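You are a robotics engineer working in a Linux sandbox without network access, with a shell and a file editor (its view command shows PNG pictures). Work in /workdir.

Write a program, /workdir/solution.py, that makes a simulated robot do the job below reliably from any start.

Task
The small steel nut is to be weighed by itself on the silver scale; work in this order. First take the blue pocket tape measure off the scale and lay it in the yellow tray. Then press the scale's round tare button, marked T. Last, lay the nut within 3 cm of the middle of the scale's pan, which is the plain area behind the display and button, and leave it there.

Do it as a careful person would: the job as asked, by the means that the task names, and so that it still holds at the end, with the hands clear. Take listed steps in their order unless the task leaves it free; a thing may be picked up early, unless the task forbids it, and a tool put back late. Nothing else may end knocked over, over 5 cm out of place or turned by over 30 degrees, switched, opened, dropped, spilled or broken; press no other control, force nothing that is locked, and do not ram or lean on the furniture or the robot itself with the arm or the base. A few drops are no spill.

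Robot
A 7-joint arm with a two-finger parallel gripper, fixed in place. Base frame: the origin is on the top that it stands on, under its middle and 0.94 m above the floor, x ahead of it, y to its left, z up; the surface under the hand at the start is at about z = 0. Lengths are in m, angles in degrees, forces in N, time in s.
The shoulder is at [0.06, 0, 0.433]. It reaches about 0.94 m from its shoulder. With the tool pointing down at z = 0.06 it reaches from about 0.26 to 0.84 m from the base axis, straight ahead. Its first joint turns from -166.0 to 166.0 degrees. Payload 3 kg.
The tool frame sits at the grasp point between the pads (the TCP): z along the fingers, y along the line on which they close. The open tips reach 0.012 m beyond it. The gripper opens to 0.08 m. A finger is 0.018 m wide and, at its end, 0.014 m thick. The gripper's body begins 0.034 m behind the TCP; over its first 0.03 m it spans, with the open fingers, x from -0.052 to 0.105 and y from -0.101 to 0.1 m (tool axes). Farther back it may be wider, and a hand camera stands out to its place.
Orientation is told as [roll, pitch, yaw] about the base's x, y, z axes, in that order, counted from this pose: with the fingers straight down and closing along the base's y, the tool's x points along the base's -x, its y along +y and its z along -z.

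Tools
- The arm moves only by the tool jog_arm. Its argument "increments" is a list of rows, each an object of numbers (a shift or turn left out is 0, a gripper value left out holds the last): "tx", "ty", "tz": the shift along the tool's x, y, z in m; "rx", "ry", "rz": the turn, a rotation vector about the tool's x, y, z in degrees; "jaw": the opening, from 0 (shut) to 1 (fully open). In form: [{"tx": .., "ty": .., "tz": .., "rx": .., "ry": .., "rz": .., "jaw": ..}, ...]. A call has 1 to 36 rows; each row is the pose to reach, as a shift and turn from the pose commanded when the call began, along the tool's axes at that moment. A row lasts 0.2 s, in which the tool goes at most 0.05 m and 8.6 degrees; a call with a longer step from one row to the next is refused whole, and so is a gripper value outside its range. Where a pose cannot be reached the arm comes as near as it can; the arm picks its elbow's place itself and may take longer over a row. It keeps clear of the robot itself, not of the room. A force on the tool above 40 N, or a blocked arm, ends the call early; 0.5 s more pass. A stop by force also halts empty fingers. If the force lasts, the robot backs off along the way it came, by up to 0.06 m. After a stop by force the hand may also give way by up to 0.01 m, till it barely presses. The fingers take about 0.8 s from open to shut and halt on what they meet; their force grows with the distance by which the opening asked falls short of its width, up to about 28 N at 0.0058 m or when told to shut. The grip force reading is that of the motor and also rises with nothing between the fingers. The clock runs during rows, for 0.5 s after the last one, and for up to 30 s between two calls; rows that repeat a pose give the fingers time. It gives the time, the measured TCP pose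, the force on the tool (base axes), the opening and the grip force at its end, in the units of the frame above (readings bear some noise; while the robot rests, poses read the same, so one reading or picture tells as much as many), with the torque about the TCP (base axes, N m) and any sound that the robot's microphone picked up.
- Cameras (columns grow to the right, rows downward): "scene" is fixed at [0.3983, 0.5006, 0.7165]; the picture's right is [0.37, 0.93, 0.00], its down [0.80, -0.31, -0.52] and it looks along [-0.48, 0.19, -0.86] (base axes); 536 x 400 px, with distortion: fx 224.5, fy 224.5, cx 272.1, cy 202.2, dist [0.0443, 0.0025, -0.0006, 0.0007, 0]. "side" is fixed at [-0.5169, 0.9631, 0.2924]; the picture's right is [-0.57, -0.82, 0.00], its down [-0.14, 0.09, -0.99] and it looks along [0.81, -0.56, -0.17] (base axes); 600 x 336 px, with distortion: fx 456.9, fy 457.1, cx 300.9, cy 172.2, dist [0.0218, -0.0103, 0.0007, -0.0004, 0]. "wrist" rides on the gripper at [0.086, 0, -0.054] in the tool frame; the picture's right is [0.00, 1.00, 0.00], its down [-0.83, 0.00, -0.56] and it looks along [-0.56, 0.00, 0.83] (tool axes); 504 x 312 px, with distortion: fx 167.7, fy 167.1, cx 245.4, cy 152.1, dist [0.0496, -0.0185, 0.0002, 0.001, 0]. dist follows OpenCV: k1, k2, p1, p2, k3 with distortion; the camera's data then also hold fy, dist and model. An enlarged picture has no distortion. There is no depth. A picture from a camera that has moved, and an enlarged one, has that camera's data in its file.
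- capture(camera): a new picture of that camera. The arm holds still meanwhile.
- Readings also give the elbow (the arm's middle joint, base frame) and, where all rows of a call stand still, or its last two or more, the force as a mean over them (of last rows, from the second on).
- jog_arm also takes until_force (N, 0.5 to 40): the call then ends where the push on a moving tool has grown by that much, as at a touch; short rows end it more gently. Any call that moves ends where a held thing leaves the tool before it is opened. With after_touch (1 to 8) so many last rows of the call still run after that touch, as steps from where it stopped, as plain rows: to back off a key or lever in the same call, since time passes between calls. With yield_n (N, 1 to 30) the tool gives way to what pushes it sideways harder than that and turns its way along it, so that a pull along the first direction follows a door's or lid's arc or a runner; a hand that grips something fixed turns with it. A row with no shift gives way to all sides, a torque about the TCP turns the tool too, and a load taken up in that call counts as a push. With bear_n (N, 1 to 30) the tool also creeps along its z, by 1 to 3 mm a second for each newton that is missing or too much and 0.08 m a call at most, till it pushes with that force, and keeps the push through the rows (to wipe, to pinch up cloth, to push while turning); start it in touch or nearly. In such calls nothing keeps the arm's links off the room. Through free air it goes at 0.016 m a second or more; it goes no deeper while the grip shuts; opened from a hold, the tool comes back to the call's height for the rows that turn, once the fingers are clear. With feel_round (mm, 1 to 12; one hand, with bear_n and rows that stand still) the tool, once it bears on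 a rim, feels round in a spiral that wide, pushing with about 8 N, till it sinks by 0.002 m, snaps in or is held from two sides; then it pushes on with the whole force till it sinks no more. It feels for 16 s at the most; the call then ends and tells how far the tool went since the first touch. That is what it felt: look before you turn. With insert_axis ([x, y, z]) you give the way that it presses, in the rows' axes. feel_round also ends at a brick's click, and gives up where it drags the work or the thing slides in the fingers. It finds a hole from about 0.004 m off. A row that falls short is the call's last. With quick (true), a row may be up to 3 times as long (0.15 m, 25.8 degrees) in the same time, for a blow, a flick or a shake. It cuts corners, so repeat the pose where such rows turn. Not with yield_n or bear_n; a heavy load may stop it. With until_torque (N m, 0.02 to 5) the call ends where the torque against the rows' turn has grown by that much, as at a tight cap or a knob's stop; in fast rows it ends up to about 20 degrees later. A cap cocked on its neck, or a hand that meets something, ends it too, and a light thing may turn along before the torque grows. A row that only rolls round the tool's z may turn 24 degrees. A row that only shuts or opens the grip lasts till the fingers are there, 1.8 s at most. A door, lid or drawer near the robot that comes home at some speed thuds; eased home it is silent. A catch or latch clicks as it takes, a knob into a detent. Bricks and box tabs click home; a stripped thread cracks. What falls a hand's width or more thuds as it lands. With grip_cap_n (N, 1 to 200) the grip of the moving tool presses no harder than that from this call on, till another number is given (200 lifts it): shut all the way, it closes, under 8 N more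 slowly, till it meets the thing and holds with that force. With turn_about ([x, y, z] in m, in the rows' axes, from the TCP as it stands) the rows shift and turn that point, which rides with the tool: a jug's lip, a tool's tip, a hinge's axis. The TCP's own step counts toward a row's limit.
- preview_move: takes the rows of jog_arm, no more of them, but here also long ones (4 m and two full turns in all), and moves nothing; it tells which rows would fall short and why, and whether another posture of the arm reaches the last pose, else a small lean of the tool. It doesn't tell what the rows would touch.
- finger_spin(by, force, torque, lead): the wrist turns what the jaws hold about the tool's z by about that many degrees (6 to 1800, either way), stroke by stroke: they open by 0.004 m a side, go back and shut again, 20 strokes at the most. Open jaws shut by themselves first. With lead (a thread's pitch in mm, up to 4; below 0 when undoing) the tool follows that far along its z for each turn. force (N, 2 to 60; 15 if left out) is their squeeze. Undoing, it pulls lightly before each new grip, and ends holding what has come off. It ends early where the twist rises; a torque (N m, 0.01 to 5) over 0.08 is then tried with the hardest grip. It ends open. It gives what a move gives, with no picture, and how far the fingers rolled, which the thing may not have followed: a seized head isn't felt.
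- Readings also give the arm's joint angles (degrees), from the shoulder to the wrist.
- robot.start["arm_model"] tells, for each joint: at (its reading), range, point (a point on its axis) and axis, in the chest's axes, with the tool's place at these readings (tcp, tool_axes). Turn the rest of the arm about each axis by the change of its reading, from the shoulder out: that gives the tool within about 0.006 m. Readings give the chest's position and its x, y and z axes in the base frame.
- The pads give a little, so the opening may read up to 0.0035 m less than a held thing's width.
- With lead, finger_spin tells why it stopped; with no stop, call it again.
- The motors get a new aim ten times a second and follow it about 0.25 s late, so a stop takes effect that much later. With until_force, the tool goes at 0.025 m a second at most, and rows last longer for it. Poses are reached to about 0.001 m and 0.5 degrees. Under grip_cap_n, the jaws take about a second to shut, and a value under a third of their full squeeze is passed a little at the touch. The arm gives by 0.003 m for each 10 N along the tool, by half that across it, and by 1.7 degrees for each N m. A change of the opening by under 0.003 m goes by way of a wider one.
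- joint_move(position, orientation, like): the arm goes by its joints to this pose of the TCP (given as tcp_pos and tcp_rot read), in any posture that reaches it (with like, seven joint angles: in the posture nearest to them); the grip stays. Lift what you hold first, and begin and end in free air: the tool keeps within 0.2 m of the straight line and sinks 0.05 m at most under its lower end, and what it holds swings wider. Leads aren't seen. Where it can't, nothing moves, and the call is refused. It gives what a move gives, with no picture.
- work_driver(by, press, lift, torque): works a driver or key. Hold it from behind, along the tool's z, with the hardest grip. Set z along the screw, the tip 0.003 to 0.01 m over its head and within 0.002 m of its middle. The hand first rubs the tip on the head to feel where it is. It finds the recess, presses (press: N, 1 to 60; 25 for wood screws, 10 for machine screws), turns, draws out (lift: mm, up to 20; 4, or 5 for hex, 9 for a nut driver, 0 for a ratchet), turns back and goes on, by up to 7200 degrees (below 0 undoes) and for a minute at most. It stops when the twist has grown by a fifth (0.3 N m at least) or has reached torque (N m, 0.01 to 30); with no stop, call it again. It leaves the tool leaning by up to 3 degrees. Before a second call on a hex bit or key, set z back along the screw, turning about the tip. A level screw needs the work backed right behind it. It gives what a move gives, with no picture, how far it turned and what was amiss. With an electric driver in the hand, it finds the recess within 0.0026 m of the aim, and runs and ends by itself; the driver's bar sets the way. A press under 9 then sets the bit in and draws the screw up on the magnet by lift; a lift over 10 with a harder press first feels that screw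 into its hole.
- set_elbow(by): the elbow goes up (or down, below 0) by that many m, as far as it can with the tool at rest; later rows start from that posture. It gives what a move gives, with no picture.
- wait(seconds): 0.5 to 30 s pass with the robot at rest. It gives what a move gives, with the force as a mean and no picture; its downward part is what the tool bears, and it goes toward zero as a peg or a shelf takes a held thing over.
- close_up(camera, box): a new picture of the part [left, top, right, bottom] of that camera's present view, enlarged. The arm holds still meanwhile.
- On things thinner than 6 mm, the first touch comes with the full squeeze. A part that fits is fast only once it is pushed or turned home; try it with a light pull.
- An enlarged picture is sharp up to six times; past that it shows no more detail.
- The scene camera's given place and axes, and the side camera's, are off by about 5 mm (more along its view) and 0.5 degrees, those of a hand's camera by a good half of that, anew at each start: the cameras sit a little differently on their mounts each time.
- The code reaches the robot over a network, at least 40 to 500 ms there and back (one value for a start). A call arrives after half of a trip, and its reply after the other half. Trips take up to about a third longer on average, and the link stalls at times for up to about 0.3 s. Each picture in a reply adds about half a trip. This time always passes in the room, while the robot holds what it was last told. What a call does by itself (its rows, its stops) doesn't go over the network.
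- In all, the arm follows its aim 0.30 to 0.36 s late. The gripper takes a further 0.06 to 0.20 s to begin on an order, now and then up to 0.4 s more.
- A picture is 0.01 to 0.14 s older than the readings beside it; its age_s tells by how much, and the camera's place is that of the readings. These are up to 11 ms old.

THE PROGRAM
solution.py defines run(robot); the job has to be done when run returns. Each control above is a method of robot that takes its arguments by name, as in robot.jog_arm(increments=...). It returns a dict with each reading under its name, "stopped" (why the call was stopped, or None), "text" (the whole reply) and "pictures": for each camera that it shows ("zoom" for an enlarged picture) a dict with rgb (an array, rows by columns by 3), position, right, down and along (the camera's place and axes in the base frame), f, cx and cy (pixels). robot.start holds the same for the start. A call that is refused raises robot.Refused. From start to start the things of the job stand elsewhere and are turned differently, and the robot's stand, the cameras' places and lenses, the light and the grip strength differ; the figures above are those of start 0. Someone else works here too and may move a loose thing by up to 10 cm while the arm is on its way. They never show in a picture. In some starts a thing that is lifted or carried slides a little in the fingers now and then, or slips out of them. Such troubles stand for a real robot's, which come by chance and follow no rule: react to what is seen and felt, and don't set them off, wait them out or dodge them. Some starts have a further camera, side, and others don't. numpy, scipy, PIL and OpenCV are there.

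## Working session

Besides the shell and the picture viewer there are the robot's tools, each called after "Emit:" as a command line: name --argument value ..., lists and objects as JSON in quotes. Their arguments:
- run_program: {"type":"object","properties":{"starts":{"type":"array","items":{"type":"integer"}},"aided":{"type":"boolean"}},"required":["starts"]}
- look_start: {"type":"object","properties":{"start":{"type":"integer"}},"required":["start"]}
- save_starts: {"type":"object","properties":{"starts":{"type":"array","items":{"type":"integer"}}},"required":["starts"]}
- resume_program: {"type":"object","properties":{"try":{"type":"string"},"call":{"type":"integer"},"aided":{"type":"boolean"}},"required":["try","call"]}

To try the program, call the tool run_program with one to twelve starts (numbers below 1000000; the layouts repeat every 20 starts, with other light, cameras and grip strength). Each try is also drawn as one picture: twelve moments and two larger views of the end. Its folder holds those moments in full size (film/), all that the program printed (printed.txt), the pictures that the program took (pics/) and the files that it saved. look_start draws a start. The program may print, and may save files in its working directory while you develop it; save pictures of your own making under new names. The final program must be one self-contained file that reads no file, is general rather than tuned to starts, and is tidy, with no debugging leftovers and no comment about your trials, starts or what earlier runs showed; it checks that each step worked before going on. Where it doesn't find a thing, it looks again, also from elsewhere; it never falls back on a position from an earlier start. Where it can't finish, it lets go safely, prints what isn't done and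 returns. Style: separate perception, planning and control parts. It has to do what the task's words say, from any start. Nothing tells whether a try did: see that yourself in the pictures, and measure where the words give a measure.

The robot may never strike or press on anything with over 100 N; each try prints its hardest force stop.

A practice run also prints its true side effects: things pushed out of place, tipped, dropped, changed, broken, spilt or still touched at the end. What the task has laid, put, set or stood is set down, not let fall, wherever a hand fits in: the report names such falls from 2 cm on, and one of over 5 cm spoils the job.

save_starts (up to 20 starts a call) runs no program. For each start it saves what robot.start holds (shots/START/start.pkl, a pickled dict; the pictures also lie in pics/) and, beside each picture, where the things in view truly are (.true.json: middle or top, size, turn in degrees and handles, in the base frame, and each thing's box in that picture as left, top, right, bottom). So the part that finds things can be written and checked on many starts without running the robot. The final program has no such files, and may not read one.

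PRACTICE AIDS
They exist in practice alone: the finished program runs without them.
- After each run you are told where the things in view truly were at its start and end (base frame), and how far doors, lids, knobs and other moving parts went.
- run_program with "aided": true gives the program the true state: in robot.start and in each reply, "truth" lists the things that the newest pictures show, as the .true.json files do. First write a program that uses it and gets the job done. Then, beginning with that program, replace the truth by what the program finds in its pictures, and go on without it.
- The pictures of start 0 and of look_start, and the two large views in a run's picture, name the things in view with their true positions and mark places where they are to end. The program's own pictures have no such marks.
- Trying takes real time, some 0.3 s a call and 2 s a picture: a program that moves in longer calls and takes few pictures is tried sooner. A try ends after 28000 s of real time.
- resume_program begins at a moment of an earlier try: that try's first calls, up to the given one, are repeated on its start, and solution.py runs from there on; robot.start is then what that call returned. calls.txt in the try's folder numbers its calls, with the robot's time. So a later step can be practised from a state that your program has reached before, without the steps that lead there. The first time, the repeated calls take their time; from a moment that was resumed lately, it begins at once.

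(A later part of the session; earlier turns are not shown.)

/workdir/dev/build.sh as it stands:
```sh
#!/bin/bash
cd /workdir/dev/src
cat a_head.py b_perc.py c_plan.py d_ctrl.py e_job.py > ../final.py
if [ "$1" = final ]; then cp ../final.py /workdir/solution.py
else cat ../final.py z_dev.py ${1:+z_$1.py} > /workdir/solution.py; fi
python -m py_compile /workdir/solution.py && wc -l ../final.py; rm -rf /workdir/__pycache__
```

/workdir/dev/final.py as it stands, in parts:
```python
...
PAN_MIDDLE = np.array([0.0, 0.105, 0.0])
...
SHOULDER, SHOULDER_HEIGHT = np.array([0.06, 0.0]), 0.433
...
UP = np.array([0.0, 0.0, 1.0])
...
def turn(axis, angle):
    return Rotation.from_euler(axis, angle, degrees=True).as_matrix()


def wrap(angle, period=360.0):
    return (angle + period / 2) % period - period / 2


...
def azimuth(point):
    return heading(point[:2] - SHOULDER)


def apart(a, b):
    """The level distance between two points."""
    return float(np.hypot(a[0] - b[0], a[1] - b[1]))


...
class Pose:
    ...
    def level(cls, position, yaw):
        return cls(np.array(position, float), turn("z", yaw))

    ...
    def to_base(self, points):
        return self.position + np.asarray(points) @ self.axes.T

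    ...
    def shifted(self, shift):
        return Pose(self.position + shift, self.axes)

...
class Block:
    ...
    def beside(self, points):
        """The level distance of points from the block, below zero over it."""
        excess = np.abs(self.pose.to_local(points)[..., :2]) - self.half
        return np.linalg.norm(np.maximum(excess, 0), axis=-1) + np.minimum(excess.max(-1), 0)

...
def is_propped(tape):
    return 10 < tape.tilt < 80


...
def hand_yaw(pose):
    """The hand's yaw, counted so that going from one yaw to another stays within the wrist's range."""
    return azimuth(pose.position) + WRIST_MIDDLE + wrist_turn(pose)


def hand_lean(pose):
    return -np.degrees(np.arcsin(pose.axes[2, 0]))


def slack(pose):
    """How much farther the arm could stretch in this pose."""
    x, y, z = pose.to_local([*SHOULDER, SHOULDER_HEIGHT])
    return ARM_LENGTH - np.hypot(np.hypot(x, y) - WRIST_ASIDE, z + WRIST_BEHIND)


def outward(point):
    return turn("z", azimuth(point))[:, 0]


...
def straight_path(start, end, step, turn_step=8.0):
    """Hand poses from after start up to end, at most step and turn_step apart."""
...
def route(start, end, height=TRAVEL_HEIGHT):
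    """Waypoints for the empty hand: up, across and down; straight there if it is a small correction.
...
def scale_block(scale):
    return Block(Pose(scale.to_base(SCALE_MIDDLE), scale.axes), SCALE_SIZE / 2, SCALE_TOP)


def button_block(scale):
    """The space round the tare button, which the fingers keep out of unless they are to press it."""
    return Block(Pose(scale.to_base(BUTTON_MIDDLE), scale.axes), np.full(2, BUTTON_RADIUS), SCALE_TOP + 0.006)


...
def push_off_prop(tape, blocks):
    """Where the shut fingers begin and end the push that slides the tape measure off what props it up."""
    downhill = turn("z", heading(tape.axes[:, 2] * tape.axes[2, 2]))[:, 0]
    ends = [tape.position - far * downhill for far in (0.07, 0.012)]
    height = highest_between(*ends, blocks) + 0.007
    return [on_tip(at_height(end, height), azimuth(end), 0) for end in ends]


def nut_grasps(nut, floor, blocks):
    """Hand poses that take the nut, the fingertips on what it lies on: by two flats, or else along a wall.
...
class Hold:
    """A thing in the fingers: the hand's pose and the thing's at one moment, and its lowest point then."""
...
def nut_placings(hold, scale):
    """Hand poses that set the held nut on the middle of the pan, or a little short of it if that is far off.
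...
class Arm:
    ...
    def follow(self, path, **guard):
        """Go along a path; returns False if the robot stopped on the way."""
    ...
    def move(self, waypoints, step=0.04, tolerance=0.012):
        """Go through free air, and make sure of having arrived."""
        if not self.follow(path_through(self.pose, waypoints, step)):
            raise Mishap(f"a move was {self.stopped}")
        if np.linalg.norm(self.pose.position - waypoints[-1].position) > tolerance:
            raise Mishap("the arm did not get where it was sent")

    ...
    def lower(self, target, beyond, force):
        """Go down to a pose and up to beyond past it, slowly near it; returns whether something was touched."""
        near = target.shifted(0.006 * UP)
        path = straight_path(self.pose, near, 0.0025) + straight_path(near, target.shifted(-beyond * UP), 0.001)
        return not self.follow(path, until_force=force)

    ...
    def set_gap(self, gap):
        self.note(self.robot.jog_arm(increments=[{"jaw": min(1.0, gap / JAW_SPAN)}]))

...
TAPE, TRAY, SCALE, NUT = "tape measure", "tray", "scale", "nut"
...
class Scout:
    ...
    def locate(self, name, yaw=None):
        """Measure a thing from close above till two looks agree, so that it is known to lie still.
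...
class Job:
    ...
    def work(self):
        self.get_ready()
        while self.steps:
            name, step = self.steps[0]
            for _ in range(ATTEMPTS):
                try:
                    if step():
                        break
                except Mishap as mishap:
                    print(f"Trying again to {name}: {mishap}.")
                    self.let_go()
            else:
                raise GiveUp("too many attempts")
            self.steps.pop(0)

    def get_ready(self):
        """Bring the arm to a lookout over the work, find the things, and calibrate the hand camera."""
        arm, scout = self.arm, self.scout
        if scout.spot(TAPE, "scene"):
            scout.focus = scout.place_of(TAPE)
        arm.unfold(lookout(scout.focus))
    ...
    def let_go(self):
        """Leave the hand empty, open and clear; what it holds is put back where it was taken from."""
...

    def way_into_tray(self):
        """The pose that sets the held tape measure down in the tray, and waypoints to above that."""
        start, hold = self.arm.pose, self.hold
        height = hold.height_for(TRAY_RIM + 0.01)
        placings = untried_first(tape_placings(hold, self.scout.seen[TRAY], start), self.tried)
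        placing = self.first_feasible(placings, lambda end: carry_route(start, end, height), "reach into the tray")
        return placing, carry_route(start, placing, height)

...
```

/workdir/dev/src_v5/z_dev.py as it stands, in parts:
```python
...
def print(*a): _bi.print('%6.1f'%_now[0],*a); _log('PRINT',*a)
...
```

```bash
cd /workdir && awk '$1<140' runs/052_start5018/log.txt | grep -v "close_up\|capture" | cut -c1-200 | head -64; dev/build.sh far
```

```text
   0.0       measure_scale None
   0.0       measure_tray [0.0792 0.571  0.    ] yaw 8.2 tilt 0.0 err [-1.5 -3.  -2. ] -0.8 truetilt None
  51.6 2 jog_arm 14 {}  [0.33, 0.7222, 0.3597] [0.0, 0.1, 45.1] F [-0.32, -0.27, 0.33] gap 0.08   
  54.8 3 joint_move 0 {}  [0.2343, 0.4684, 0.3601] [0.0, -0.1, 69.2] F [-0.6, 0.0, 0.4] gap 0.08   
  55.8 4 jog_arm 1 {} {'jaw': 1.0} [0.2343, 0.4684, 0.36] [0.0, -0.1, 69.7] F [-0.08, -0.11, 0.08] gap 0.08   
  55.8       measure_scale None
  55.8       measure_tray [0.0813 0.572  0.    ] yaw 98.9 tilt 0.0 err [-0.8 -5.2 -2. ] -0.1 truetilt None
  55.8       measure_tape [0.3619 0.8042 0.026 ] yaw 46.8 tilt 1.0 err [-12.1  -2.4  -8. ] 1.8 truetilt 0
  58.4 7 jog_arm 3 {}  [0.2359, 0.4681, 0.36] [0.0, -0.1, 69.2] F [0.31, 0.09, 0.13] gap 0.08   
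  58.4       measure_scale None
  58.4       measure_tray [0.0814 0.5724 0.    ] yaw 8.7 tilt 0.0 err [-0.4 -5.4 -2. ] -0.3 truetilt None
  58.4       measure_scale None
  58.4       measure_scale [0.3731 0.7126 0.018 ] yaw -135.8 tilt 0.0 err [2.3 2.5 0. ] -0.8 truetilt None
  58.4       measure_scale [0.3733 0.7134 0.018 ] yaw -135.5 tilt 0.0 err [1.6 2.  0. ] -0.5 truetilt None
  60.9 11 jog_arm 3 {}  [0.2358, 0.4681, 0.36] [0.0, -0.1, 69.2] F [-0.04, -0.04, 0.0] gap 0.08   
  60.9       measure_scale None
  60.9       measure_tray [0.0815 0.5727 0.    ] yaw 9.0 tilt 0.0 err [-0.2 -5.6 -2. ] 0.0 truetilt None
  60.9       measure_nut [0.2001 0.6943 0.004 ] yaw 46.6 tilt 0.0 err [-2.4  0.5  0. ] 1.6 truetilt 0
  67.0 15 jog_arm 16 {}  [0.3281, 0.7219, 0.1196] [0.0, 0.3, 69.6] F [0.28, 0.23, -0.47] gap 0.08   
  67.0       measure_tape [0.3587 0.7948 0.033 ] yaw 45.9 tilt 0.0 err [-3.2  2.  -1. ] 0.9 truetilt 0
  69.1 17 jog_arm 3 {}  [0.3316, 0.7199, 0.1221] [0.0, 0.3, 69.6] F [0.3, -0.33, -0.11] gap 0.08   
  69.1       measure_tape [0.3587 0.7948 0.033 ] yaw 45.6 tilt 0.0 err [-3.2  2.1 -1. ] 0.6 truetilt 0
  72.3 19 jog_arm 9 {}  [0.3314, 0.7202, 0.123] [-0.1, 0.0, 109.3] F [-0.2, -0.18, -0.16] gap 0.08   
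  76.2 21 jog_arm 14 {}  [0.3311, 0.7204, 0.1212] [0.1, -0.1, 29.5] F [-0.15, 0.28, 0.2] gap 0.08   
  79.1 23 jog_arm 9 {}  [0.3304, 0.7204, 0.1223] [0.1, -0.1, 69.3] F [-0.13, 0.07, -0.24] gap 0.08   
  79.1       mount_error (array([ 0.0031,  0.0024, -0.0054]), 0.00011857774094509166)
  81.2 25 jog_arm 1 {} {'jaw': 1.0} [0.3304, 0.7204, 0.1224] [0.1, -0.1, 69.3] F [-0.17, -0.02, -0.08] gap 0.08   
  82.6 26 jog_arm 3 {}  [0.3313, 0.7206, 0.122] [0.1, -0.1, 69.3] F [0.05, -0.21, -0.04] gap 0.08   
  82.6       measure_tape [0.358  0.7998 0.033 ] yaw 45.6 tilt 0.0 err [-6.2 -1.9 -1. ] 0.6 truetilt 0
  84.7 28 jog_arm 3 {}  [0.3284, 0.7214, 0.1224] [-0.2, 0.1, 69.7] F [0.2, -0.16, 0.2] gap 0.08   
  84.7       measure_tape [0.358  0.7992 0.033 ] yaw 46.2 tilt 0.0 err [-5.8 -1.6 -1. ] 1.2 truetilt 0
  84.7       measure_scale [0.3728 0.7152 0.018 ] yaw -135.3 tilt 0.0 err [ 0.7  0.4 -0. ] -0.3 truetilt None
  84.7       measure_tray None
  84.7 31 preview_move every row is in reach
  92.3 32 jog_arm 28 {}  [0.3581, 0.8, 0.1224] [-0.1, 32.1, -133.9] F [0.07, 0.19, 0.16] gap 0.08   
  92.3       measure_tape [0.3575 0.798  0.033 ] yaw 45.3 tilt 0.0 err [-4.5 -1.1 -1. ] 0.3 truetilt 0
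  94.7 34 jog_arm 6 {}  [0.3522, 0.7923, 0.0775] [-0.1, 31.9, -134.0] F [0.03, -0.02, -0.29] gap 0.08   
  94.7       measure_tape [0.3577 0.7982 0.033 ] yaw -44.7 tilt 0.0 err [-4.9 -1.  -1. ] -89.7 truetilt 0
 100.0 36 jog_arm 20 {'until_force': 5}  [0.3511, 0.7919, 0.0437] [-0.1, 31.9, -134.0] F [-0.05, -0.07, -0.25] gap 0.08   
 101.9 37 jog_arm 1 {} {'jaw': 0.0} [0.3512, 0.7919, 0.0438] [-0.1, 31.9, -134.0] F [-0.18, -0.15, 0.25] gap 0.0648   
 105.4 38 jog_arm 13 {}  [0.3556, 0.6808, 0.055] [-0.1, 31.9, -133.9] F [-0.44, -0.35, -1.17] gap 0.0648   
 108.3 39 jog_arm 19 {'until_force': 3}  [0.355, 0.679, 0.0439] [-0.1, 31.9, -134.0] F [-0.1, -0.1, 0.5] gap 0.0648 stopped in row 12: the force on the tool changed by as much as was asked; the comman
 109.6 40 jog_arm 1 {} {'jaw': 0.95} [0.355, 0.6789, 0.0438] [-0.1, 31.9, -134.0] F [-0.23, -0.38, 0.03] gap 0.0757   
 111.8 41 jog_arm 7 {}  [0.3554, 0.6783, 0.1238] [-0.1, 31.9, -134.0] F [-0.05, -0.13, 0.0] gap 0.0757   
 113.0 42 jog_arm 1 {} {'jaw': 1.0} [0.3554, 0.6783, 0.1237] [-0.1, 31.9, -134.0] F [-0.06, 0.07, -0.12] gap 0.0799   
 119.4 43 jog_arm 28 {}  [0.3616, 0.6865, 0.1232] [0.0, -0.1, 66.5] F [-0.05, 0.03, -0.14] gap 0.0799   
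 119.4       measure_tape [0.36   0.6869 0.033 ] yaw 45.5 tilt 0.0 err [-4.9 -0.6 -1. ] -0.5 truetilt 0
 119.4       measure_scale [0.3736 0.7185 0.018 ] yaw -133.5 tilt 0.0 err [-2.2 -1.4 -0. ] 1.5 truetilt None
 119.4       measure_tray None
 119.4 46 preview_move every row is in reach
 122.7 47 jog_arm 7 {}  [0.3591, 0.6879, 0.1216] [-0.2, 0.0, 45.2] F [0.29, 0.07, -0.05] gap 0.0799   
 122.7       measure_tape [0.3603 0.6869 0.033 ] yaw 45.6 tilt 0.0 err [-5.1 -0.3 -1. ] -0.4 truetilt 0
 125.3 49 jog_arm 7 {}  [0.3612, 0.6858, 0.0722] [-0.2, 0.0, 45.7] F [0.05, 0.05, -0.21] gap 0.0799   
 125.3       measure_tape [0.3606 0.687  0.033 ] yaw 46.9 tilt 0.0 err [-5.4 -0.2 -1. ] 0.9 truetilt 0
 130.7 51 jog_arm 21 {'until_force': 5}  [0.3597, 0.6877, 0.0363] [0.3, -0.1, 45.7] F [0.05, -0.17, 0.03] gap 0.0799   
 132.8 52 jog_arm 1 {} {'jaw': 0.0} [0.3598, 0.6876, 0.0364] [0.2, -0.1, 45.7] F [-0.05, 0.03, 0.11] gap 0.0649   
 132.8       measure_scale None
 132.8       measure_tray None
 132.8 54 preview_move every row is in reach
 132.8       measure_sag 0.0013519276273253125
 137.7 56 jog_arm 18 {}  [0.2431, 0.6404, 0.0621] [0.3, -0.2, 45.7] F [-0.3, 0.3, 0.5] gap 0.0 stopped in row 16: the held thing left the tool; the commanded pose is now the measured one  
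 137.7 PRINT Trying again to lay the tape measure in the tray: the tape measure slipped out of the fingers.
 139.7 57 jog_arm 6 {}  [0.2428, 0.6395, 0.1248] [0.3, -0.2, 45.7] F [-0.12, -0.1, 0.14] gap 0.0   
1491 ../final.py
```

View /workdir/runs/052_start5018/film.png

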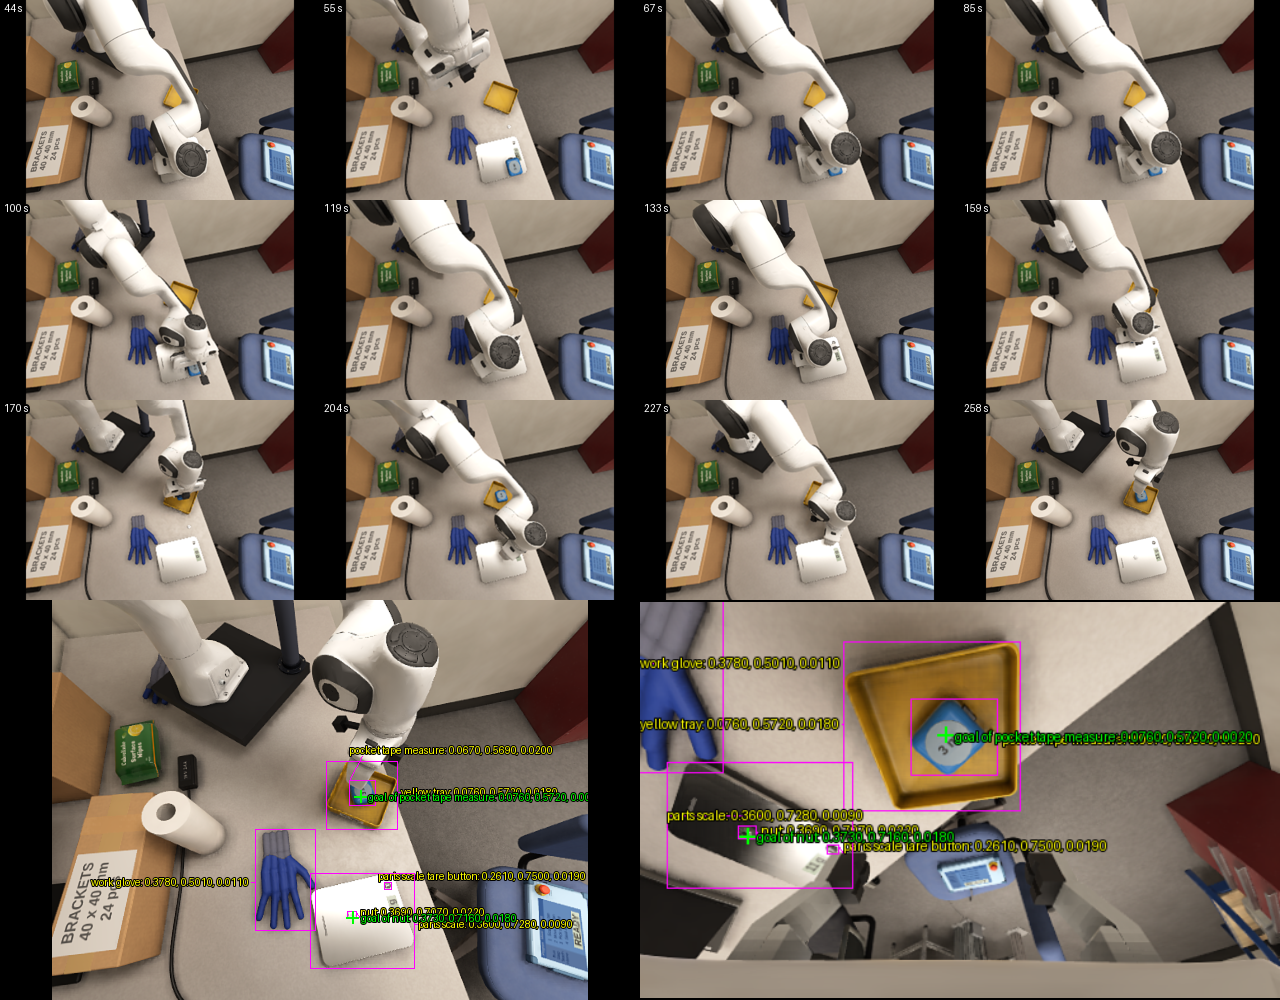

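Emit:
run_program --starts '[568,578,566,561,588,579]' --aided true

```text
start 568: the program ran to its end; ended at 216 s after 126 calls; force stops 0; side effects: none; picture: runs/053_start568/film.png
truly, at the start (base frame, m): pocket tape measure middle [0.37, 0.714, 0.034], turned -135.0 degrees; yellow to test tray top [0.163, 0.348, 0.002], turned -114.0 degrees; parts scale tare button middle [0.261, 0.75, 0.019], slid to -0.0 (shut 0.0, open 0.002); nut middle [0.198, 0.693, 0.004], turned -135.0 degrees; parts scale pan top [0.373, 0.716, 0.018], turned -135.0 degrees; paper towel roll middle [0.41, 0.275, 0.105], turned -135.0 degrees; yellow tray middle [0.163, 0.348, 0.018], turned -114.0 degrees; work glove middle [0.378, 0.501, 0.011]; laptop power supply middle [0.29, 0.092, 0.014], turned -135.0 degrees; long cardboard box middle [0.576, 0.209, 0.068], turned -143.0 degrees; laptop lead middle [0.593, 0.392, 0.005]
truly, at the end (base frame, m): pocket tape measure middle [0.16, 0.342, 0.02], turned -135.0 degrees; yellow to test tray top [0.163, 0.348, 0.002], turned -114.0 degrees; parts scale tare button middle [0.261, 0.75, 0.019], slid to -0.0 (shut 0.0, open 0.002); nut middle [0.372, 0.711, 0.022], turned -174.0 degrees; parts scale pan top [0.373, 0.716, 0.018], turned -135.0 degrees; yellow tray middle [0.163, 0.348, 0.018], turned -114.0 degrees; paper towel roll middle [0.41, 0.275, 0.105], turned -135.0 degrees; work glove middle [0.378, 0.501, 0.011]; laptop power supply middle [0.29, 0.092, 0.014], turned -135.0 degrees
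truly, parts that move: parts scale tare button slides from 0 (shut) to 2 (open) mm: -0 at the start, -0 to 2 on the way, -0 at the end; laptop lid turns from 0 (shut) to 125 (open) degrees: 96 at the start, 96 to 96 on the way, 96 at the end
  60.3 HOOK tape at [0.353, 0.804, 0.034] radius 0.856 lean -40
 209.7 Done: the tape measure is in the tray, the scale is tared, and the nut lies on its pan.
 216.0 calls 126 pics 46 previews 7 real 441 cpu 10

start 578: the program ran to its end; ended at 217 s after 146 calls; force stops 0; side effects: none; picture: runs/053_start578/film.png
truly, at the start (base frame, m): pocket tape measure middle [0.37, 0.714, 0.034], turned -135.0 degrees; yellow to test tray top [0.076, 0.572, 0.002], turned 99.0 degrees; parts scale tare button middle [0.261, 0.75, 0.019], slid to -0.0 (shut 0.0, open 0.002); nut middle [0.198, 0.693, 0.004], turned -135.0 degrees; parts scale pan top [0.373, 0.716, 0.018], turned -135.0 degrees; paper towel roll middle [0.41, 0.275, 0.105], turned -135.0 degrees; work glove middle [0.378, 0.501, 0.011]; long cardboard box middle [0.576, 0.209, 0.068], turned -143.0 degrees; laptop power supply middle [0.29, 0.092, 0.014], turned -135.0 degrees; laptop lead middle [0.593, 0.392, 0.005]
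truly, at the end (base frame, m): pocket tape measure middle [0.069, 0.571, 0.02], turned -135.0 degrees; yellow to test tray top [0.076, 0.572, 0.002], turned 99.0 degrees; parts scale tare button middle [0.261, 0.75, 0.019], slid to -0.0 (shut 0.0, open 0.002); nut middle [0.367, 0.708, 0.022], turned -174.0 degrees; parts scale pan top [0.373, 0.716, 0.018], turned -135.0 degrees; yellow tray middle [0.076, 0.572, 0.018], turned 99.0 degrees; work glove middle [0.378, 0.501, 0.011]; parts scale middle [0.36, 0.728, 0.009], turned -135.0 degrees
truly, parts that move: parts scale tare button slides from 0 (shut) to 2 (open) mm: -0 at the start, -0 to 2 on the way, -0 at the end; right monitor screen turns from -4 (shut) to 14 (open) degrees: 2.9 at the start, 2.9 to 2.9 on the way, 2.9 at the end; laptop lid turns from 0 (shut) to 125 (open) degrees: 96 at the start, 96 to 96 on the way, 96 at the end
  62.1 HOOK tape at [0.354, 0.803, 0.034] radius 0.855 lean -40
 212.2 Done: the tape measure is in the tray, the scale is tared, and the nut lies on its pan.
 216.9 calls 146 pics 55 previews 10 real 424 cpu 12

start 566: the program ran to its end; ended at 242 s after 140 calls; force stops 0; side effects: none; picture: runs/053_start566/film.png
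truly, at the start (base frame, m): pocket tape measure middle [0.406, 0.679, 0.034], turned -135.0 degrees; yellow to test tray top [0.036, 0.459, 0.002], turned -21.0 degrees; parts scale tare button middle [0.296, 0.715, 0.019], slid to -0.0 (shut 0.0, open 0.002); nut middle [0.233, 0.658, 0.004], turned -135.0 degrees; parts scale pan top [0.409, 0.68, 0.018], turned -135.0 degrees; work glove middle [0.414, 0.465, 0.011]; paper towel roll middle [0.445, 0.239, 0.105], turned -135.0 degrees; yellow tray middle [0.036, 0.459, 0.018], turned -21.0 degrees; parts scale middle [0.396, 0.693, 0.009], turned -135.0 degrees
truly, at the end (base frame, m): pocket tape measure middle [0.032, 0.456, 0.02], turned -135.0 degrees; yellow to test tray top [0.036, 0.459, 0.002], turned -21.0 degrees; parts scale tare button middle [0.296, 0.715, 0.019], slid to -0.0 (shut 0.0, open 0.002); nut middle [0.409, 0.68, 0.022], turned -118.0 degrees; parts scale pan top [0.409, 0.68, 0.018], turned -135.0 degrees; yellow tray middle [0.036, 0.459, 0.018], turned -21.0 degrees; work glove middle [0.414, 0.465, 0.011]
truly, parts that move: parts scale tare button slides from 0 (shut) to 2 (open) mm: -0 at the start, -0 to 2 on the way, -0 at the end; laptop lid turns from 0 (shut) to 125 (open) degrees: 96 at the start, 96 to 96 on the way, 96 at the end
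  72.5 HOOK tape at [0.414, 0.773, 0.034] radius 0.850 lean -32
 234.8 Done: the tape measure is in the tray, the scale is tared, and the nut lies on its pan.
 241.9 calls 140 pics 52 previews 8 real 464 cpu 12

start 561: the program ran to its end; ended at 539 s after 337 calls; force stops 0; side effects: none; picture: runs/053_start561/film.png
truly, at the start (base frame, m): pocket tape measure middle [0.441, 0.643, 0.034], turned -135.0 degrees; yellow to test tray top [0.189, 0.259, 0.002], turned -171.0 degrees; parts scale tare button middle [0.331, 0.68, 0.019], slid to -0.0 (shut 0.0, open 0.002); nut middle [0.269, 0.622, 0.004], turned -135.0 degrees; parts scale pan top [0.444, 0.645, 0.018], turned -135.0 degrees; yellow tray middle [0.189, 0.259, 0.018], turned -171.0 degrees
truly, at the end (base frame, m): pocket tape measure middle [0.486, 0.756, 0.027], turned -135.0 degrees; yellow to test tray top [0.189, 0.259, 0.002], turned -171.0 degrees; parts scale tare button middle [0.331, 0.68, 0.019], slid to -0.0 (shut 0.0, open 0.002); nut middle [0.269, 0.622, 0.004], turned -135.0 degrees; parts scale pan top [0.444, 0.645, 0.018], turned -135.0 degrees; parts scale middle [0.431, 0.658, 0.009], turned -135.0 degrees; laptop lid middle [0.71, 0.723, 0.159], turned to 96.0 degrees (shut 0.0, open 125.0); work glove middle [0.449, 0.43, 0.011]; laptop middle [0.806, 0.842, 0.01], turned 141.0 degrees
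truly, parts that move: parts scale tare button slides from 0 (shut) to 2 (open) mm: -0 at the start, -0 to -0 on the way, -0 at the end; laptop lid turns from 0 (shut) to 125 (open) degrees: 96 at the start, 96 to 96 on the way, 96 at the end
  54.4 HOOK tape at [0.485, 0.755, 0.027] radius 0.866 lean 24
 107.6 Trying again to lay the tape measure in the tray: the arm did not get where it was sent.
 147.5 Trying again to lay the tape measure in the tray: the arm did not get where it was sent.
 187.1 Trying again to lay the tape measure in the tray: the arm did not get where it was sent.
 225.8 Trying again to lay the tape measure in the tray: the arm did not get where it was sent.
 265.7 Trying again to lay the tape measure in the tray: the arm did not get where it was sent.
 312.9 Trying again to lay the tape measure in the tray: the arm did not get where it was sent.
 357.4 Trying again to lay the tape measure in the tray: the arm did not get where it was sent.
 403.9 Trying again to lay the tape measure in the tray: the arm did not get where it was sent.
 449.0 Trying again to lay the tape measure in the tray: the arm did not get where it was sent.
 493.6 Trying again to lay the tape measure in the tray: the arm did not get where it was sent.
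 532.6 Trying again to lay the tape measure in the tray: the arm did not get where it was sent.
 534.5 Stopped: too many attempts. Not done: lay the tape measure in the tray; press the tare button; lay the nut on the middle of the pan; check that the tape measure is still in the tray.
 538.7 calls 337 pics 173 previews 0 real 1008 cpu 89

start 588: the program ran to its end; ended at 242 s after 142 calls; force stops 0; side effects: none; picture: runs/053_start588/film.png
truly, at the start (base frame, m): pocket tape measure middle [0.37, 0.714, 0.034], turned -135.0 degrees; yellow to test tray top [0.163, 0.348, 0.002], turned -114.0 degrees; parts scale tare button middle [0.261, 0.75, 0.019], slid to -0.0 (shut 0.0, open 0.002); nut middle [0.198, 0.693, 0.004], turned -135.0 degrees; parts scale pan top [0.373, 0.716, 0.018], turned -135.0 degrees; yellow tray middle [0.163, 0.348, 0.018], turned -114.0 degrees
truly, at the end (base frame, m): pocket tape measure middle [0.156, 0.344, 0.02], turned -135.0 degrees; yellow to test tray top [0.163, 0.348, 0.002], turned -114.0 degrees; parts scale tare button middle [0.261, 0.75, 0.019], slid to -0.0 (shut 0.0, open 0.002); nut middle [0.369, 0.713, 0.022], turned -174.0 degrees; parts scale pan top [0.373, 0.716, 0.018], turned -135.0 degrees; yellow tray middle [0.163, 0.348, 0.018], turned -114.0 degrees; paper towel roll middle [0.41, 0.275, 0.105], turned -135.0 degrees; work glove middle [0.378, 0.501, 0.011]; laptop power supply middle [0.29, 0.092, 0.014], turned -135.0 degrees
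truly, parts that move: parts scale tare button slides from 0 (shut) to 2 (open) mm: -0 at the start, -0 to 2 on the way, -0 at the end; pull-out desk tray slides from 0 (shut) to 250 (open) mm: 0 at the start, 0 to 0 on the way, 0 at the end; laptop lid turns from 0 (shut) to 125 (open) degrees: 96 at the start, 96 to 96 on the way, 96 at the end
  68.1 HOOK tape at [0.377, 0.797, 0.034] radius 0.858 lean -40
 236.7 Done: the tape measure is in the tray, the scale is tared, and the nut lies on its pan.
 242.0 calls 142 pics 56 previews 8 real 479 cpu 12

start 579: the program ran to its end; ended at 169 s after 126 calls; force stops 0; side effects: none; picture: runs/053_start579/film.png
truly, at the start (base frame, m): pocket tape measure middle [0.717, 0.193, 0.034], turned 180.0 degrees; yellow to test tray top [0.318, 0.289, 0.002], turned 11.0 degrees; parts scale tare button middle [0.665, 0.296, 0.019], slid to -0.0 (shut 0.0, open 0.002); nut middle [0.58, 0.3, 0.004], turned -180.0 degrees; parts scale pan top [0.72, 0.192, 0.018], turned 180.0 degrees; yellow tray middle [0.318, 0.289, 0.018], turned 11.0 degrees; work glove middle [0.572, 0.037, 0.011]; parts scale middle [0.72, 0.21, 0.009], turned 180.0 degrees; paper towel roll middle [0.434, -0.146, 0.105], turned -180.0 degrees
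truly, at the end (base frame, m): pocket tape measure middle [0.313, 0.291, 0.02], turned 180.0 degrees; yellow to test tray top [0.318, 0.289, 0.002], turned 11.0 degrees; parts scale tare button middle [0.665, 0.296, 0.019], slid to -0.0 (shut 0.0, open 0.002); nut middle [0.722, 0.193, 0.022], turned -164.0 degrees; parts scale pan top [0.72, 0.192, 0.018], turned 180.0 degrees; yellow tray middle [0.318, 0.289, 0.018], turned 11.0 degrees; work glove middle [0.572, 0.037, 0.011]
truly, parts that move: parts scale tare button slides from 0 (shut) to 2 (open) mm: -0 at the start, -0 to 2 on the way, -0 at the end; laptop lid turns from 0 (shut) to 125 (open) degrees: 96 at the start, 96 to 96 on the way, 96 at the end
  50.7 HOOK tape at [0.783, 0.271, 0.034] radius 0.772 lean 0
 163.6 Done: the tape measure is in the tray, the scale is tared, and the nut lies on its pan.
 169.3 calls 126 pics 50 previews 7 real 350 cpu 10
```

View /workdir/runs/053_start561/film.png

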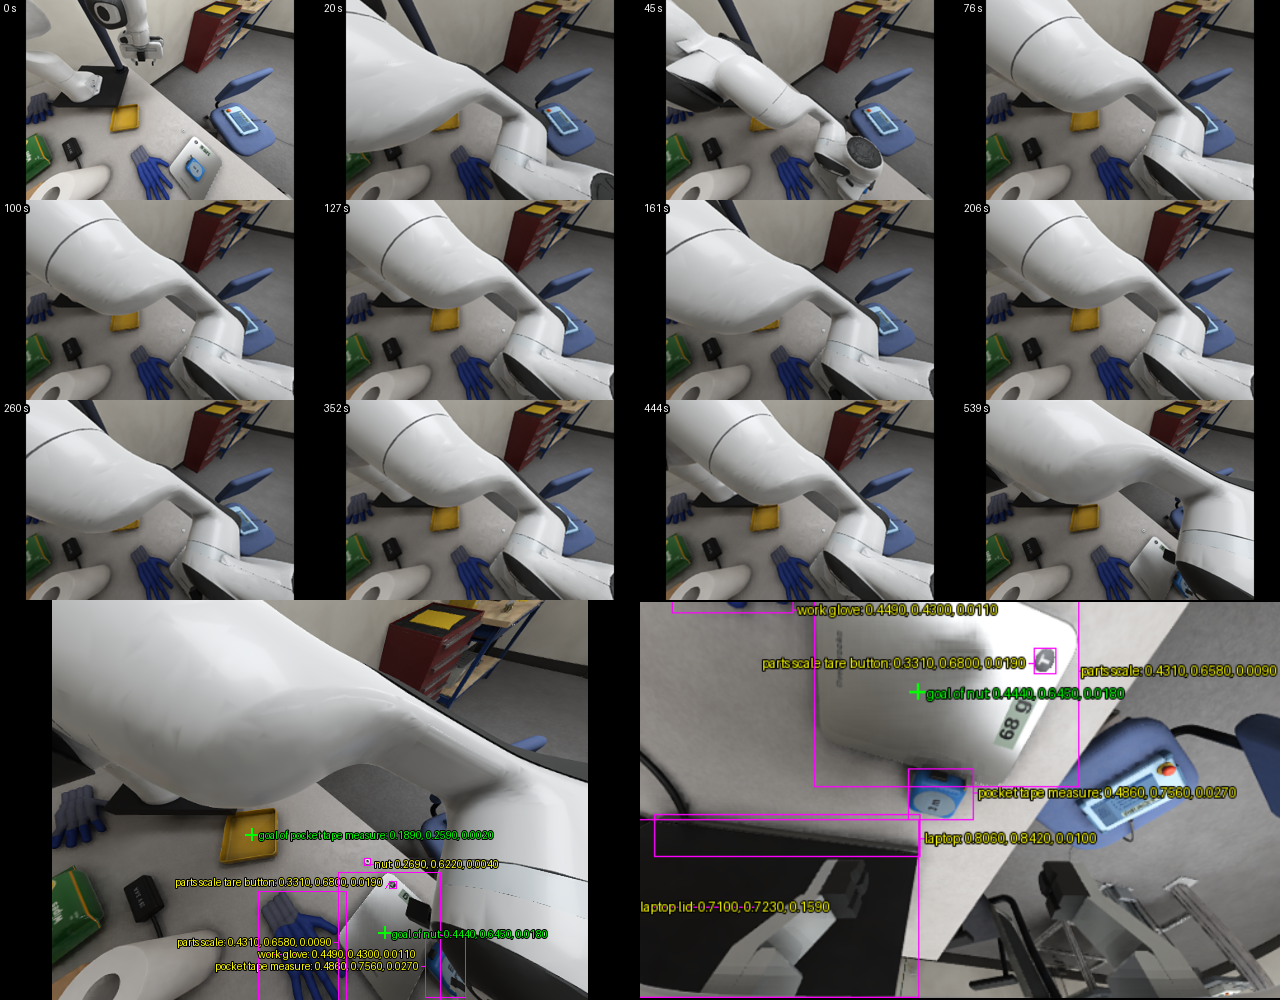

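```bash
cd /workdir && awk '$1>36 && $1<112' runs/053_start561/log.txt | grep -v "close_up\|capture" | cut -c1-200 | head -70
```

```text
  39.9 26 jog_arm 20 {'until_force': 5}  [0.4299, 0.6334, 0.0363] [0.1, -24.0, 45.6] F [0.22, 0.24, 0.13] gap 0.0801   
  42.0 27 jog_arm 1 {} {'jaw': 0.0} [0.4299, 0.6335, 0.0364] [0.1, -24.0, 45.6] F [0.03, -0.17, 0.21] gap 0.0646   
  45.3 28 jog_arm 12 {}  [0.4602, 0.7258, 0.0427] [0.0, -23.7, 46.1] F [0.07, 0.27, -1.13] gap 0.0646   
  48.0 29 jog_arm 11 {'until_force': 3}  [0.4592, 0.7272, 0.0365] [0.0, -24.2, 45.6] F [0.0, 0.2, -0.2] gap 0.0646 stopped in row 10: the force on the tool changed by as much as was asked; the command
  49.2 30 jog_arm 1 {} {'jaw': 0.975} [0.4591, 0.7273, 0.0365] [0.0, -24.2, 45.6] F [0.04, -0.03, 0.06] gap 0.0782   
  51.5 31 jog_arm 7 {}  [0.4581, 0.7263, 0.126] [0.0, -24.2, 45.6] F [0.02, -0.21, 0.09] gap 0.0782   
  54.4 32 jog_arm 10 {}  [0.4434, 0.645, 0.1212] [-0.1, -0.1, 61.1] F [0.01, -0.22, 0.23] gap 0.0782   
  54.4 PRINT HOOK tape at [0.485, 0.755, 0.027] radius 0.866 lean 24
  55.8 34 jog_arm 1 {} {'jaw': 1.0} [0.4434, 0.645, 0.1213] [-0.1, -0.1, 61.1] F [-0.1, 0.17, -0.12] gap 0.0782   
  57.3 35 jog_arm 3 {}  [0.4414, 0.6449, 0.1222] [0.0, -0.1, 59.1] F [0.08, -0.35, 0.21] gap 0.0782   
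  57.3       measure_tape None
  57.3       measure_scale [0.4422 0.6433 0.018 ] yaw -134.7 tilt 0.0 err [ 2.5 -0.1 -0. ] 0.3 truetilt None
  57.3       measure_tray None
  57.3       measure_tape None
  63.1 39 jog_arm 12 {}  [0.4418, 0.6451, 0.1213] [0.2, 0.1, 119.5] F [-0.05, 0.11, 0.06] gap 0.0782   
  63.1       measure_tape None
  63.1       measure_scale [0.4472 0.6489 0.018 ] yaw -131.7 tilt 0.0 err [-5.  -0.5 -0. ] 3.3 truetilt None
  63.1       measure_tray None
  63.1       measure_tape None
  70.6 43 jog_arm 20 {}  [0.4414, 0.6444, 0.1217] [0.2, 0.1, -0.8] F [-0.54, 0.21, 0.37] gap 0.0782   
  70.6       measure_tape None
  70.6       measure_scale None
  70.6       measure_tray None
  70.6       measure_tape [0.4884 0.7598 0.0236] yaw 45.5 tilt 16.2 err [-4.4 -1.  -3.4] 0.5 truetilt 18
  73.7 47 jog_arm 3 {}  [0.4381, 0.6695, 0.1228] [-0.4, 0.1, 0.8] F [-0.19, 0.36, 0.44] gap 0.0782   
  73.7       measure_tape [0.4881 0.7593 0.0236] yaw 49.8 tilt 15.5 err [-3.9 -0.8 -3.4] 4.8 truetilt 18
  73.7       measure_scale None
  73.7       measure_tray None
  76.0 50 jog_arm 1 {} {'jaw': 1.0} [0.4379, 0.6696, 0.1226] [-0.4, 0.1, 0.8] F [-0.08, 0.1, -0.23] gap 0.0782   
  77.5 51 jog_arm 3 {}  [0.438, 0.6705, 0.1244] [-0.4, 0.1, 0.8] F [0.11, -0.45, 0.21] gap 0.0782   
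  78.5 52 jog_arm 1 {} {'jaw': 1.0} [0.438, 0.6706, 0.1245] [-0.4, 0.1, 0.8] F [-0.2, -0.14, 0.12] gap 0.0782   
  81.8 53 jog_arm 12 {}  [0.4378, 0.6708, 0.1218] [-0.3, -0.2, 60.4] F [0.0, -0.02, -0.04] gap 0.0782   
  81.8       measure_tape None
  81.8       measure_scale [0.4421 0.643  0.018 ] yaw -134.8 tilt 0.0 err [ 2.7  0.1 -0. ] 0.2 truetilt None
  81.8       measure_tray None
  81.8       measure_tape None
  88.0 57 jog_arm 12 {}  [0.4388, 0.6701, 0.1223] [-0.1, -0.3, 120.8] F [0.08, 0.05, 0.2] gap 0.0782   
  88.0       measure_tape None
  88.0       measure_scale [0.4473 0.6507 0.018 ] yaw -131.1 tilt 0.0 err [-6.4 -1.7 -0. ] 3.9 truetilt None
  88.0       measure_tray None
  88.0       measure_tape [0.487  0.7519 0.0269] yaw 43.9 tilt 20.6 err [ 2.2  3.6 -0.1] -1.1 truetilt 18
  92.0 61 jog_arm 3 {}  [0.4408, 0.669, 0.1219] [0.2, 0.2, 120.2] F [0.08, -0.17, 0.1] gap 0.0782   
  92.0       measure_tape None
  92.0       measure_scale [0.4462 0.647  0.018 ] yaw -133.0 tilt 0.0 err [-3.   0.2 -0. ] 2.0 truetilt None
  92.0       measure_tray None
  92.0       measure_tape None
 100.0 65 jog_arm 19 {}  [0.44, 0.6703, 0.1227] [0.3, 0.2, 0.7] F [-0.3, 0.21, 0.04] gap 0.0782   
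 100.0       measure_tape [0.4886 0.7595 0.0236] yaw 49.0 tilt 15.5 err [-4.3 -0.7 -3.4] 4.0 truetilt 18
 102.2 67 jog_arm 3 {}  [0.4381, 0.6708, 0.1223] [-0.1, -0.2, 0.3] F [-0.1, 0.08, 0.12] gap 0.0782   
 102.2       measure_tape [0.4886 0.7596 0.0235] yaw 49.0 tilt 15.6 err [-4.3 -0.7 -3.5] 4.0 truetilt 18
 104.8 69 jog_arm 1 {} {'jaw': 0.0} [0.438, 0.6708, 0.1223] [-0.1, -0.2, 0.3] F [0.07, -0.15, -0.05] gap 0.0   
 107.6 70 jog_arm 13 {}  [0.4398, 0.7042, 0.1244] [0.0, -0.1, 58.1] F [0.3, 1.1, 0.5] gap 0.0  SHORT 
 107.6 PRINT Trying again to lay the tape measure in the tray: the arm did not get where it was sent.
 109.3 71 jog_arm 1 {} {'jaw': 1.0} [0.4396, 0.7043, 0.1246] [0.0, -0.1, 58.0] F [0.01, 0.01, 0.03] gap 0.0792   
 110.4 72 jog_arm 1 {} {'jaw': 1.0} [0.4396, 0.7043, 0.1246] [0.0, -0.1, 58.0] F [0.08, 0.02, 0.08] gap 0.0792   
```

```bash
cd /workdir/dev && python - <<'E'
p='src/e_job.py'; s=open(p).read()
a=s[s.index('        self.let_go()\n        if is_propped(tape := '):s.index('    def way_into_tray')]
b='''        self.let_go()
        tape = self.scout.locate(TAPE)
        start, end = push_off_prop(tape, self.scout.blocks(TAPE))
        if is_propped(tape) and min(slack(start), slack(end)) > 0.005:
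            arm.set_gap(0)
            arm.move([*route(arm.pose, start)[:-1], start.shifted(0.03 * UP)])
            if not arm.lower(start, beyond=0.0, force=3):
                arm.follow(straight_path(start, end, 0.004), until_force=5)

'''
open(p,'w').write(s.replace(a,b))
E
./build.sh stand; sed -n '/def push_tape_flat/,/def way_into_tray/p' final.py
cat > u16.py <<'E'
exec(open('/workdir/dev/final.py').read())
rng=np.random.default_rng(0)
scale=Pose.level([0.373,0.716,0.018],-135); scale=Pose(scale.to_base(-PAN_MIDDLE),scale.axes)
blocks=[scale_block(scale),button_block(scale)]
rows=[]
while len(rows)<60:
    d=rng.uniform(0.045,0.1); a=rng.uniform(0,360); c=np.array([0.198,0.693,0.004])+turn('z',a)[:,0]*d
    r=apart(c,SHOULDER)
    if r<0.76 or blocks[0].beside(c)<0.012: continue
    nut=Pose.level(c,rng.uniform(0,60))
    g=[p for p in nut_grasps(nut,0.0,blocks) if slack(p.shifted(0.004*(outward(p.position)-UP)))>0]
    pl=[slack(p) for p in nut_placings(Hold(NUT,g[0],nut,0.0),scale)] if g else [np.nan]
    rows.append((r,blocks[0].beside(c),*((hand_lean(g[0]),wrap(hand_yaw(g[0])-azimuth(c)),wrap(g[0].yaw-nut.yaw,60),slack(g[0])*1000) if g else (np.nan,)*4),max(pl)*1000))
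rows=np.array(sorted(rows)); np.set_printoptions(precision=3,suppress=True,linewidth=150)
print(rows[::3]); print('none',np.isnan(rows[:,2]).sum(), rows[np.isnan(rows[:,2])][:,:2], 'min placing slack',np.nanmin(rows[:,-1]))
E
python u16.py
```

```text
1492 ../final.py
    def push_tape_flat(self):
        """Push a propped-up tape measure that the fingers could not take, so that it comes to lie flat."""
        arm = self.arm
        self.let_go()
        tape = self.scout.locate(TAPE)
        start, end = push_off_prop(tape, self.scout.blocks(TAPE))
        if is_propped(tape) and min(slack(start), slack(end)) > 0.005:
            arm.set_gap(0)
            arm.move([*route(arm.pose, start)[:-1], start.shifted(0.03 * UP)])
            if not arm.lower(start, beyond=0.0, force=3):
                arm.follow(straight_path(start, end, 0.004), until_force=5)

    def way_into_tray(self):
[[  0.76    0.078  -0.     -3.82   -0.     13.702   9.947]
 [  0.763   0.058  -0.     22.002  -0.     10.637   9.947]
 [  0.765   0.049  -0.     -7.501  -0.      9.178   9.947]
 [  0.767   0.018  -0.     82.683  -0.      6.828   9.947]
 [  0.77    0.054   8.      7.419   0.     23.957  30.036]
 [  0.77    0.062   8.     20.69    0.     22.326  30.036]
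 [  0.773   0.051   8.      3.921   0.     21.138  30.036]
 [  0.776   0.033   8.     49.337  -0.     11.486  30.036]
 [  0.776   0.069   8.     28.616  -0.     15.344  30.036]
 [  0.778   0.018   8.     62.689  -0.      5.842  30.036]
 [  0.781   0.071   8.    -13.522   0.     12.574  30.036]
 [  0.782   0.063   8.     -5.996  -0.     12.35   30.036]
 [  0.783   0.043   8.    -18.127   0.     10.582  30.036]
 [  0.784   0.042   8.    -28.682   0.      7.804  30.036]
 [  0.787   0.021     nan     nan     nan     nan     nan]
 [  0.789   0.015     nan     nan     nan     nan     nan]
 [  0.791   0.053  16.     21.294   0.     21.194  50.315]
 [  0.794   0.013     nan     nan     nan     nan     nan]
 [  0.798   0.044  16.    -11.442   0.     16.869  50.315]
 [  0.8     0.036  16.     18.297   0.     13.066  50.315]]
none 7 [[0.787 0.016]
 [0.787 0.021]
 [0.788 0.014]
 [0.789 0.015]
 [0.793 0.018]
 [0.794 0.013]
 [0.803 0.023]] min placing slack 9.947107812736999
```

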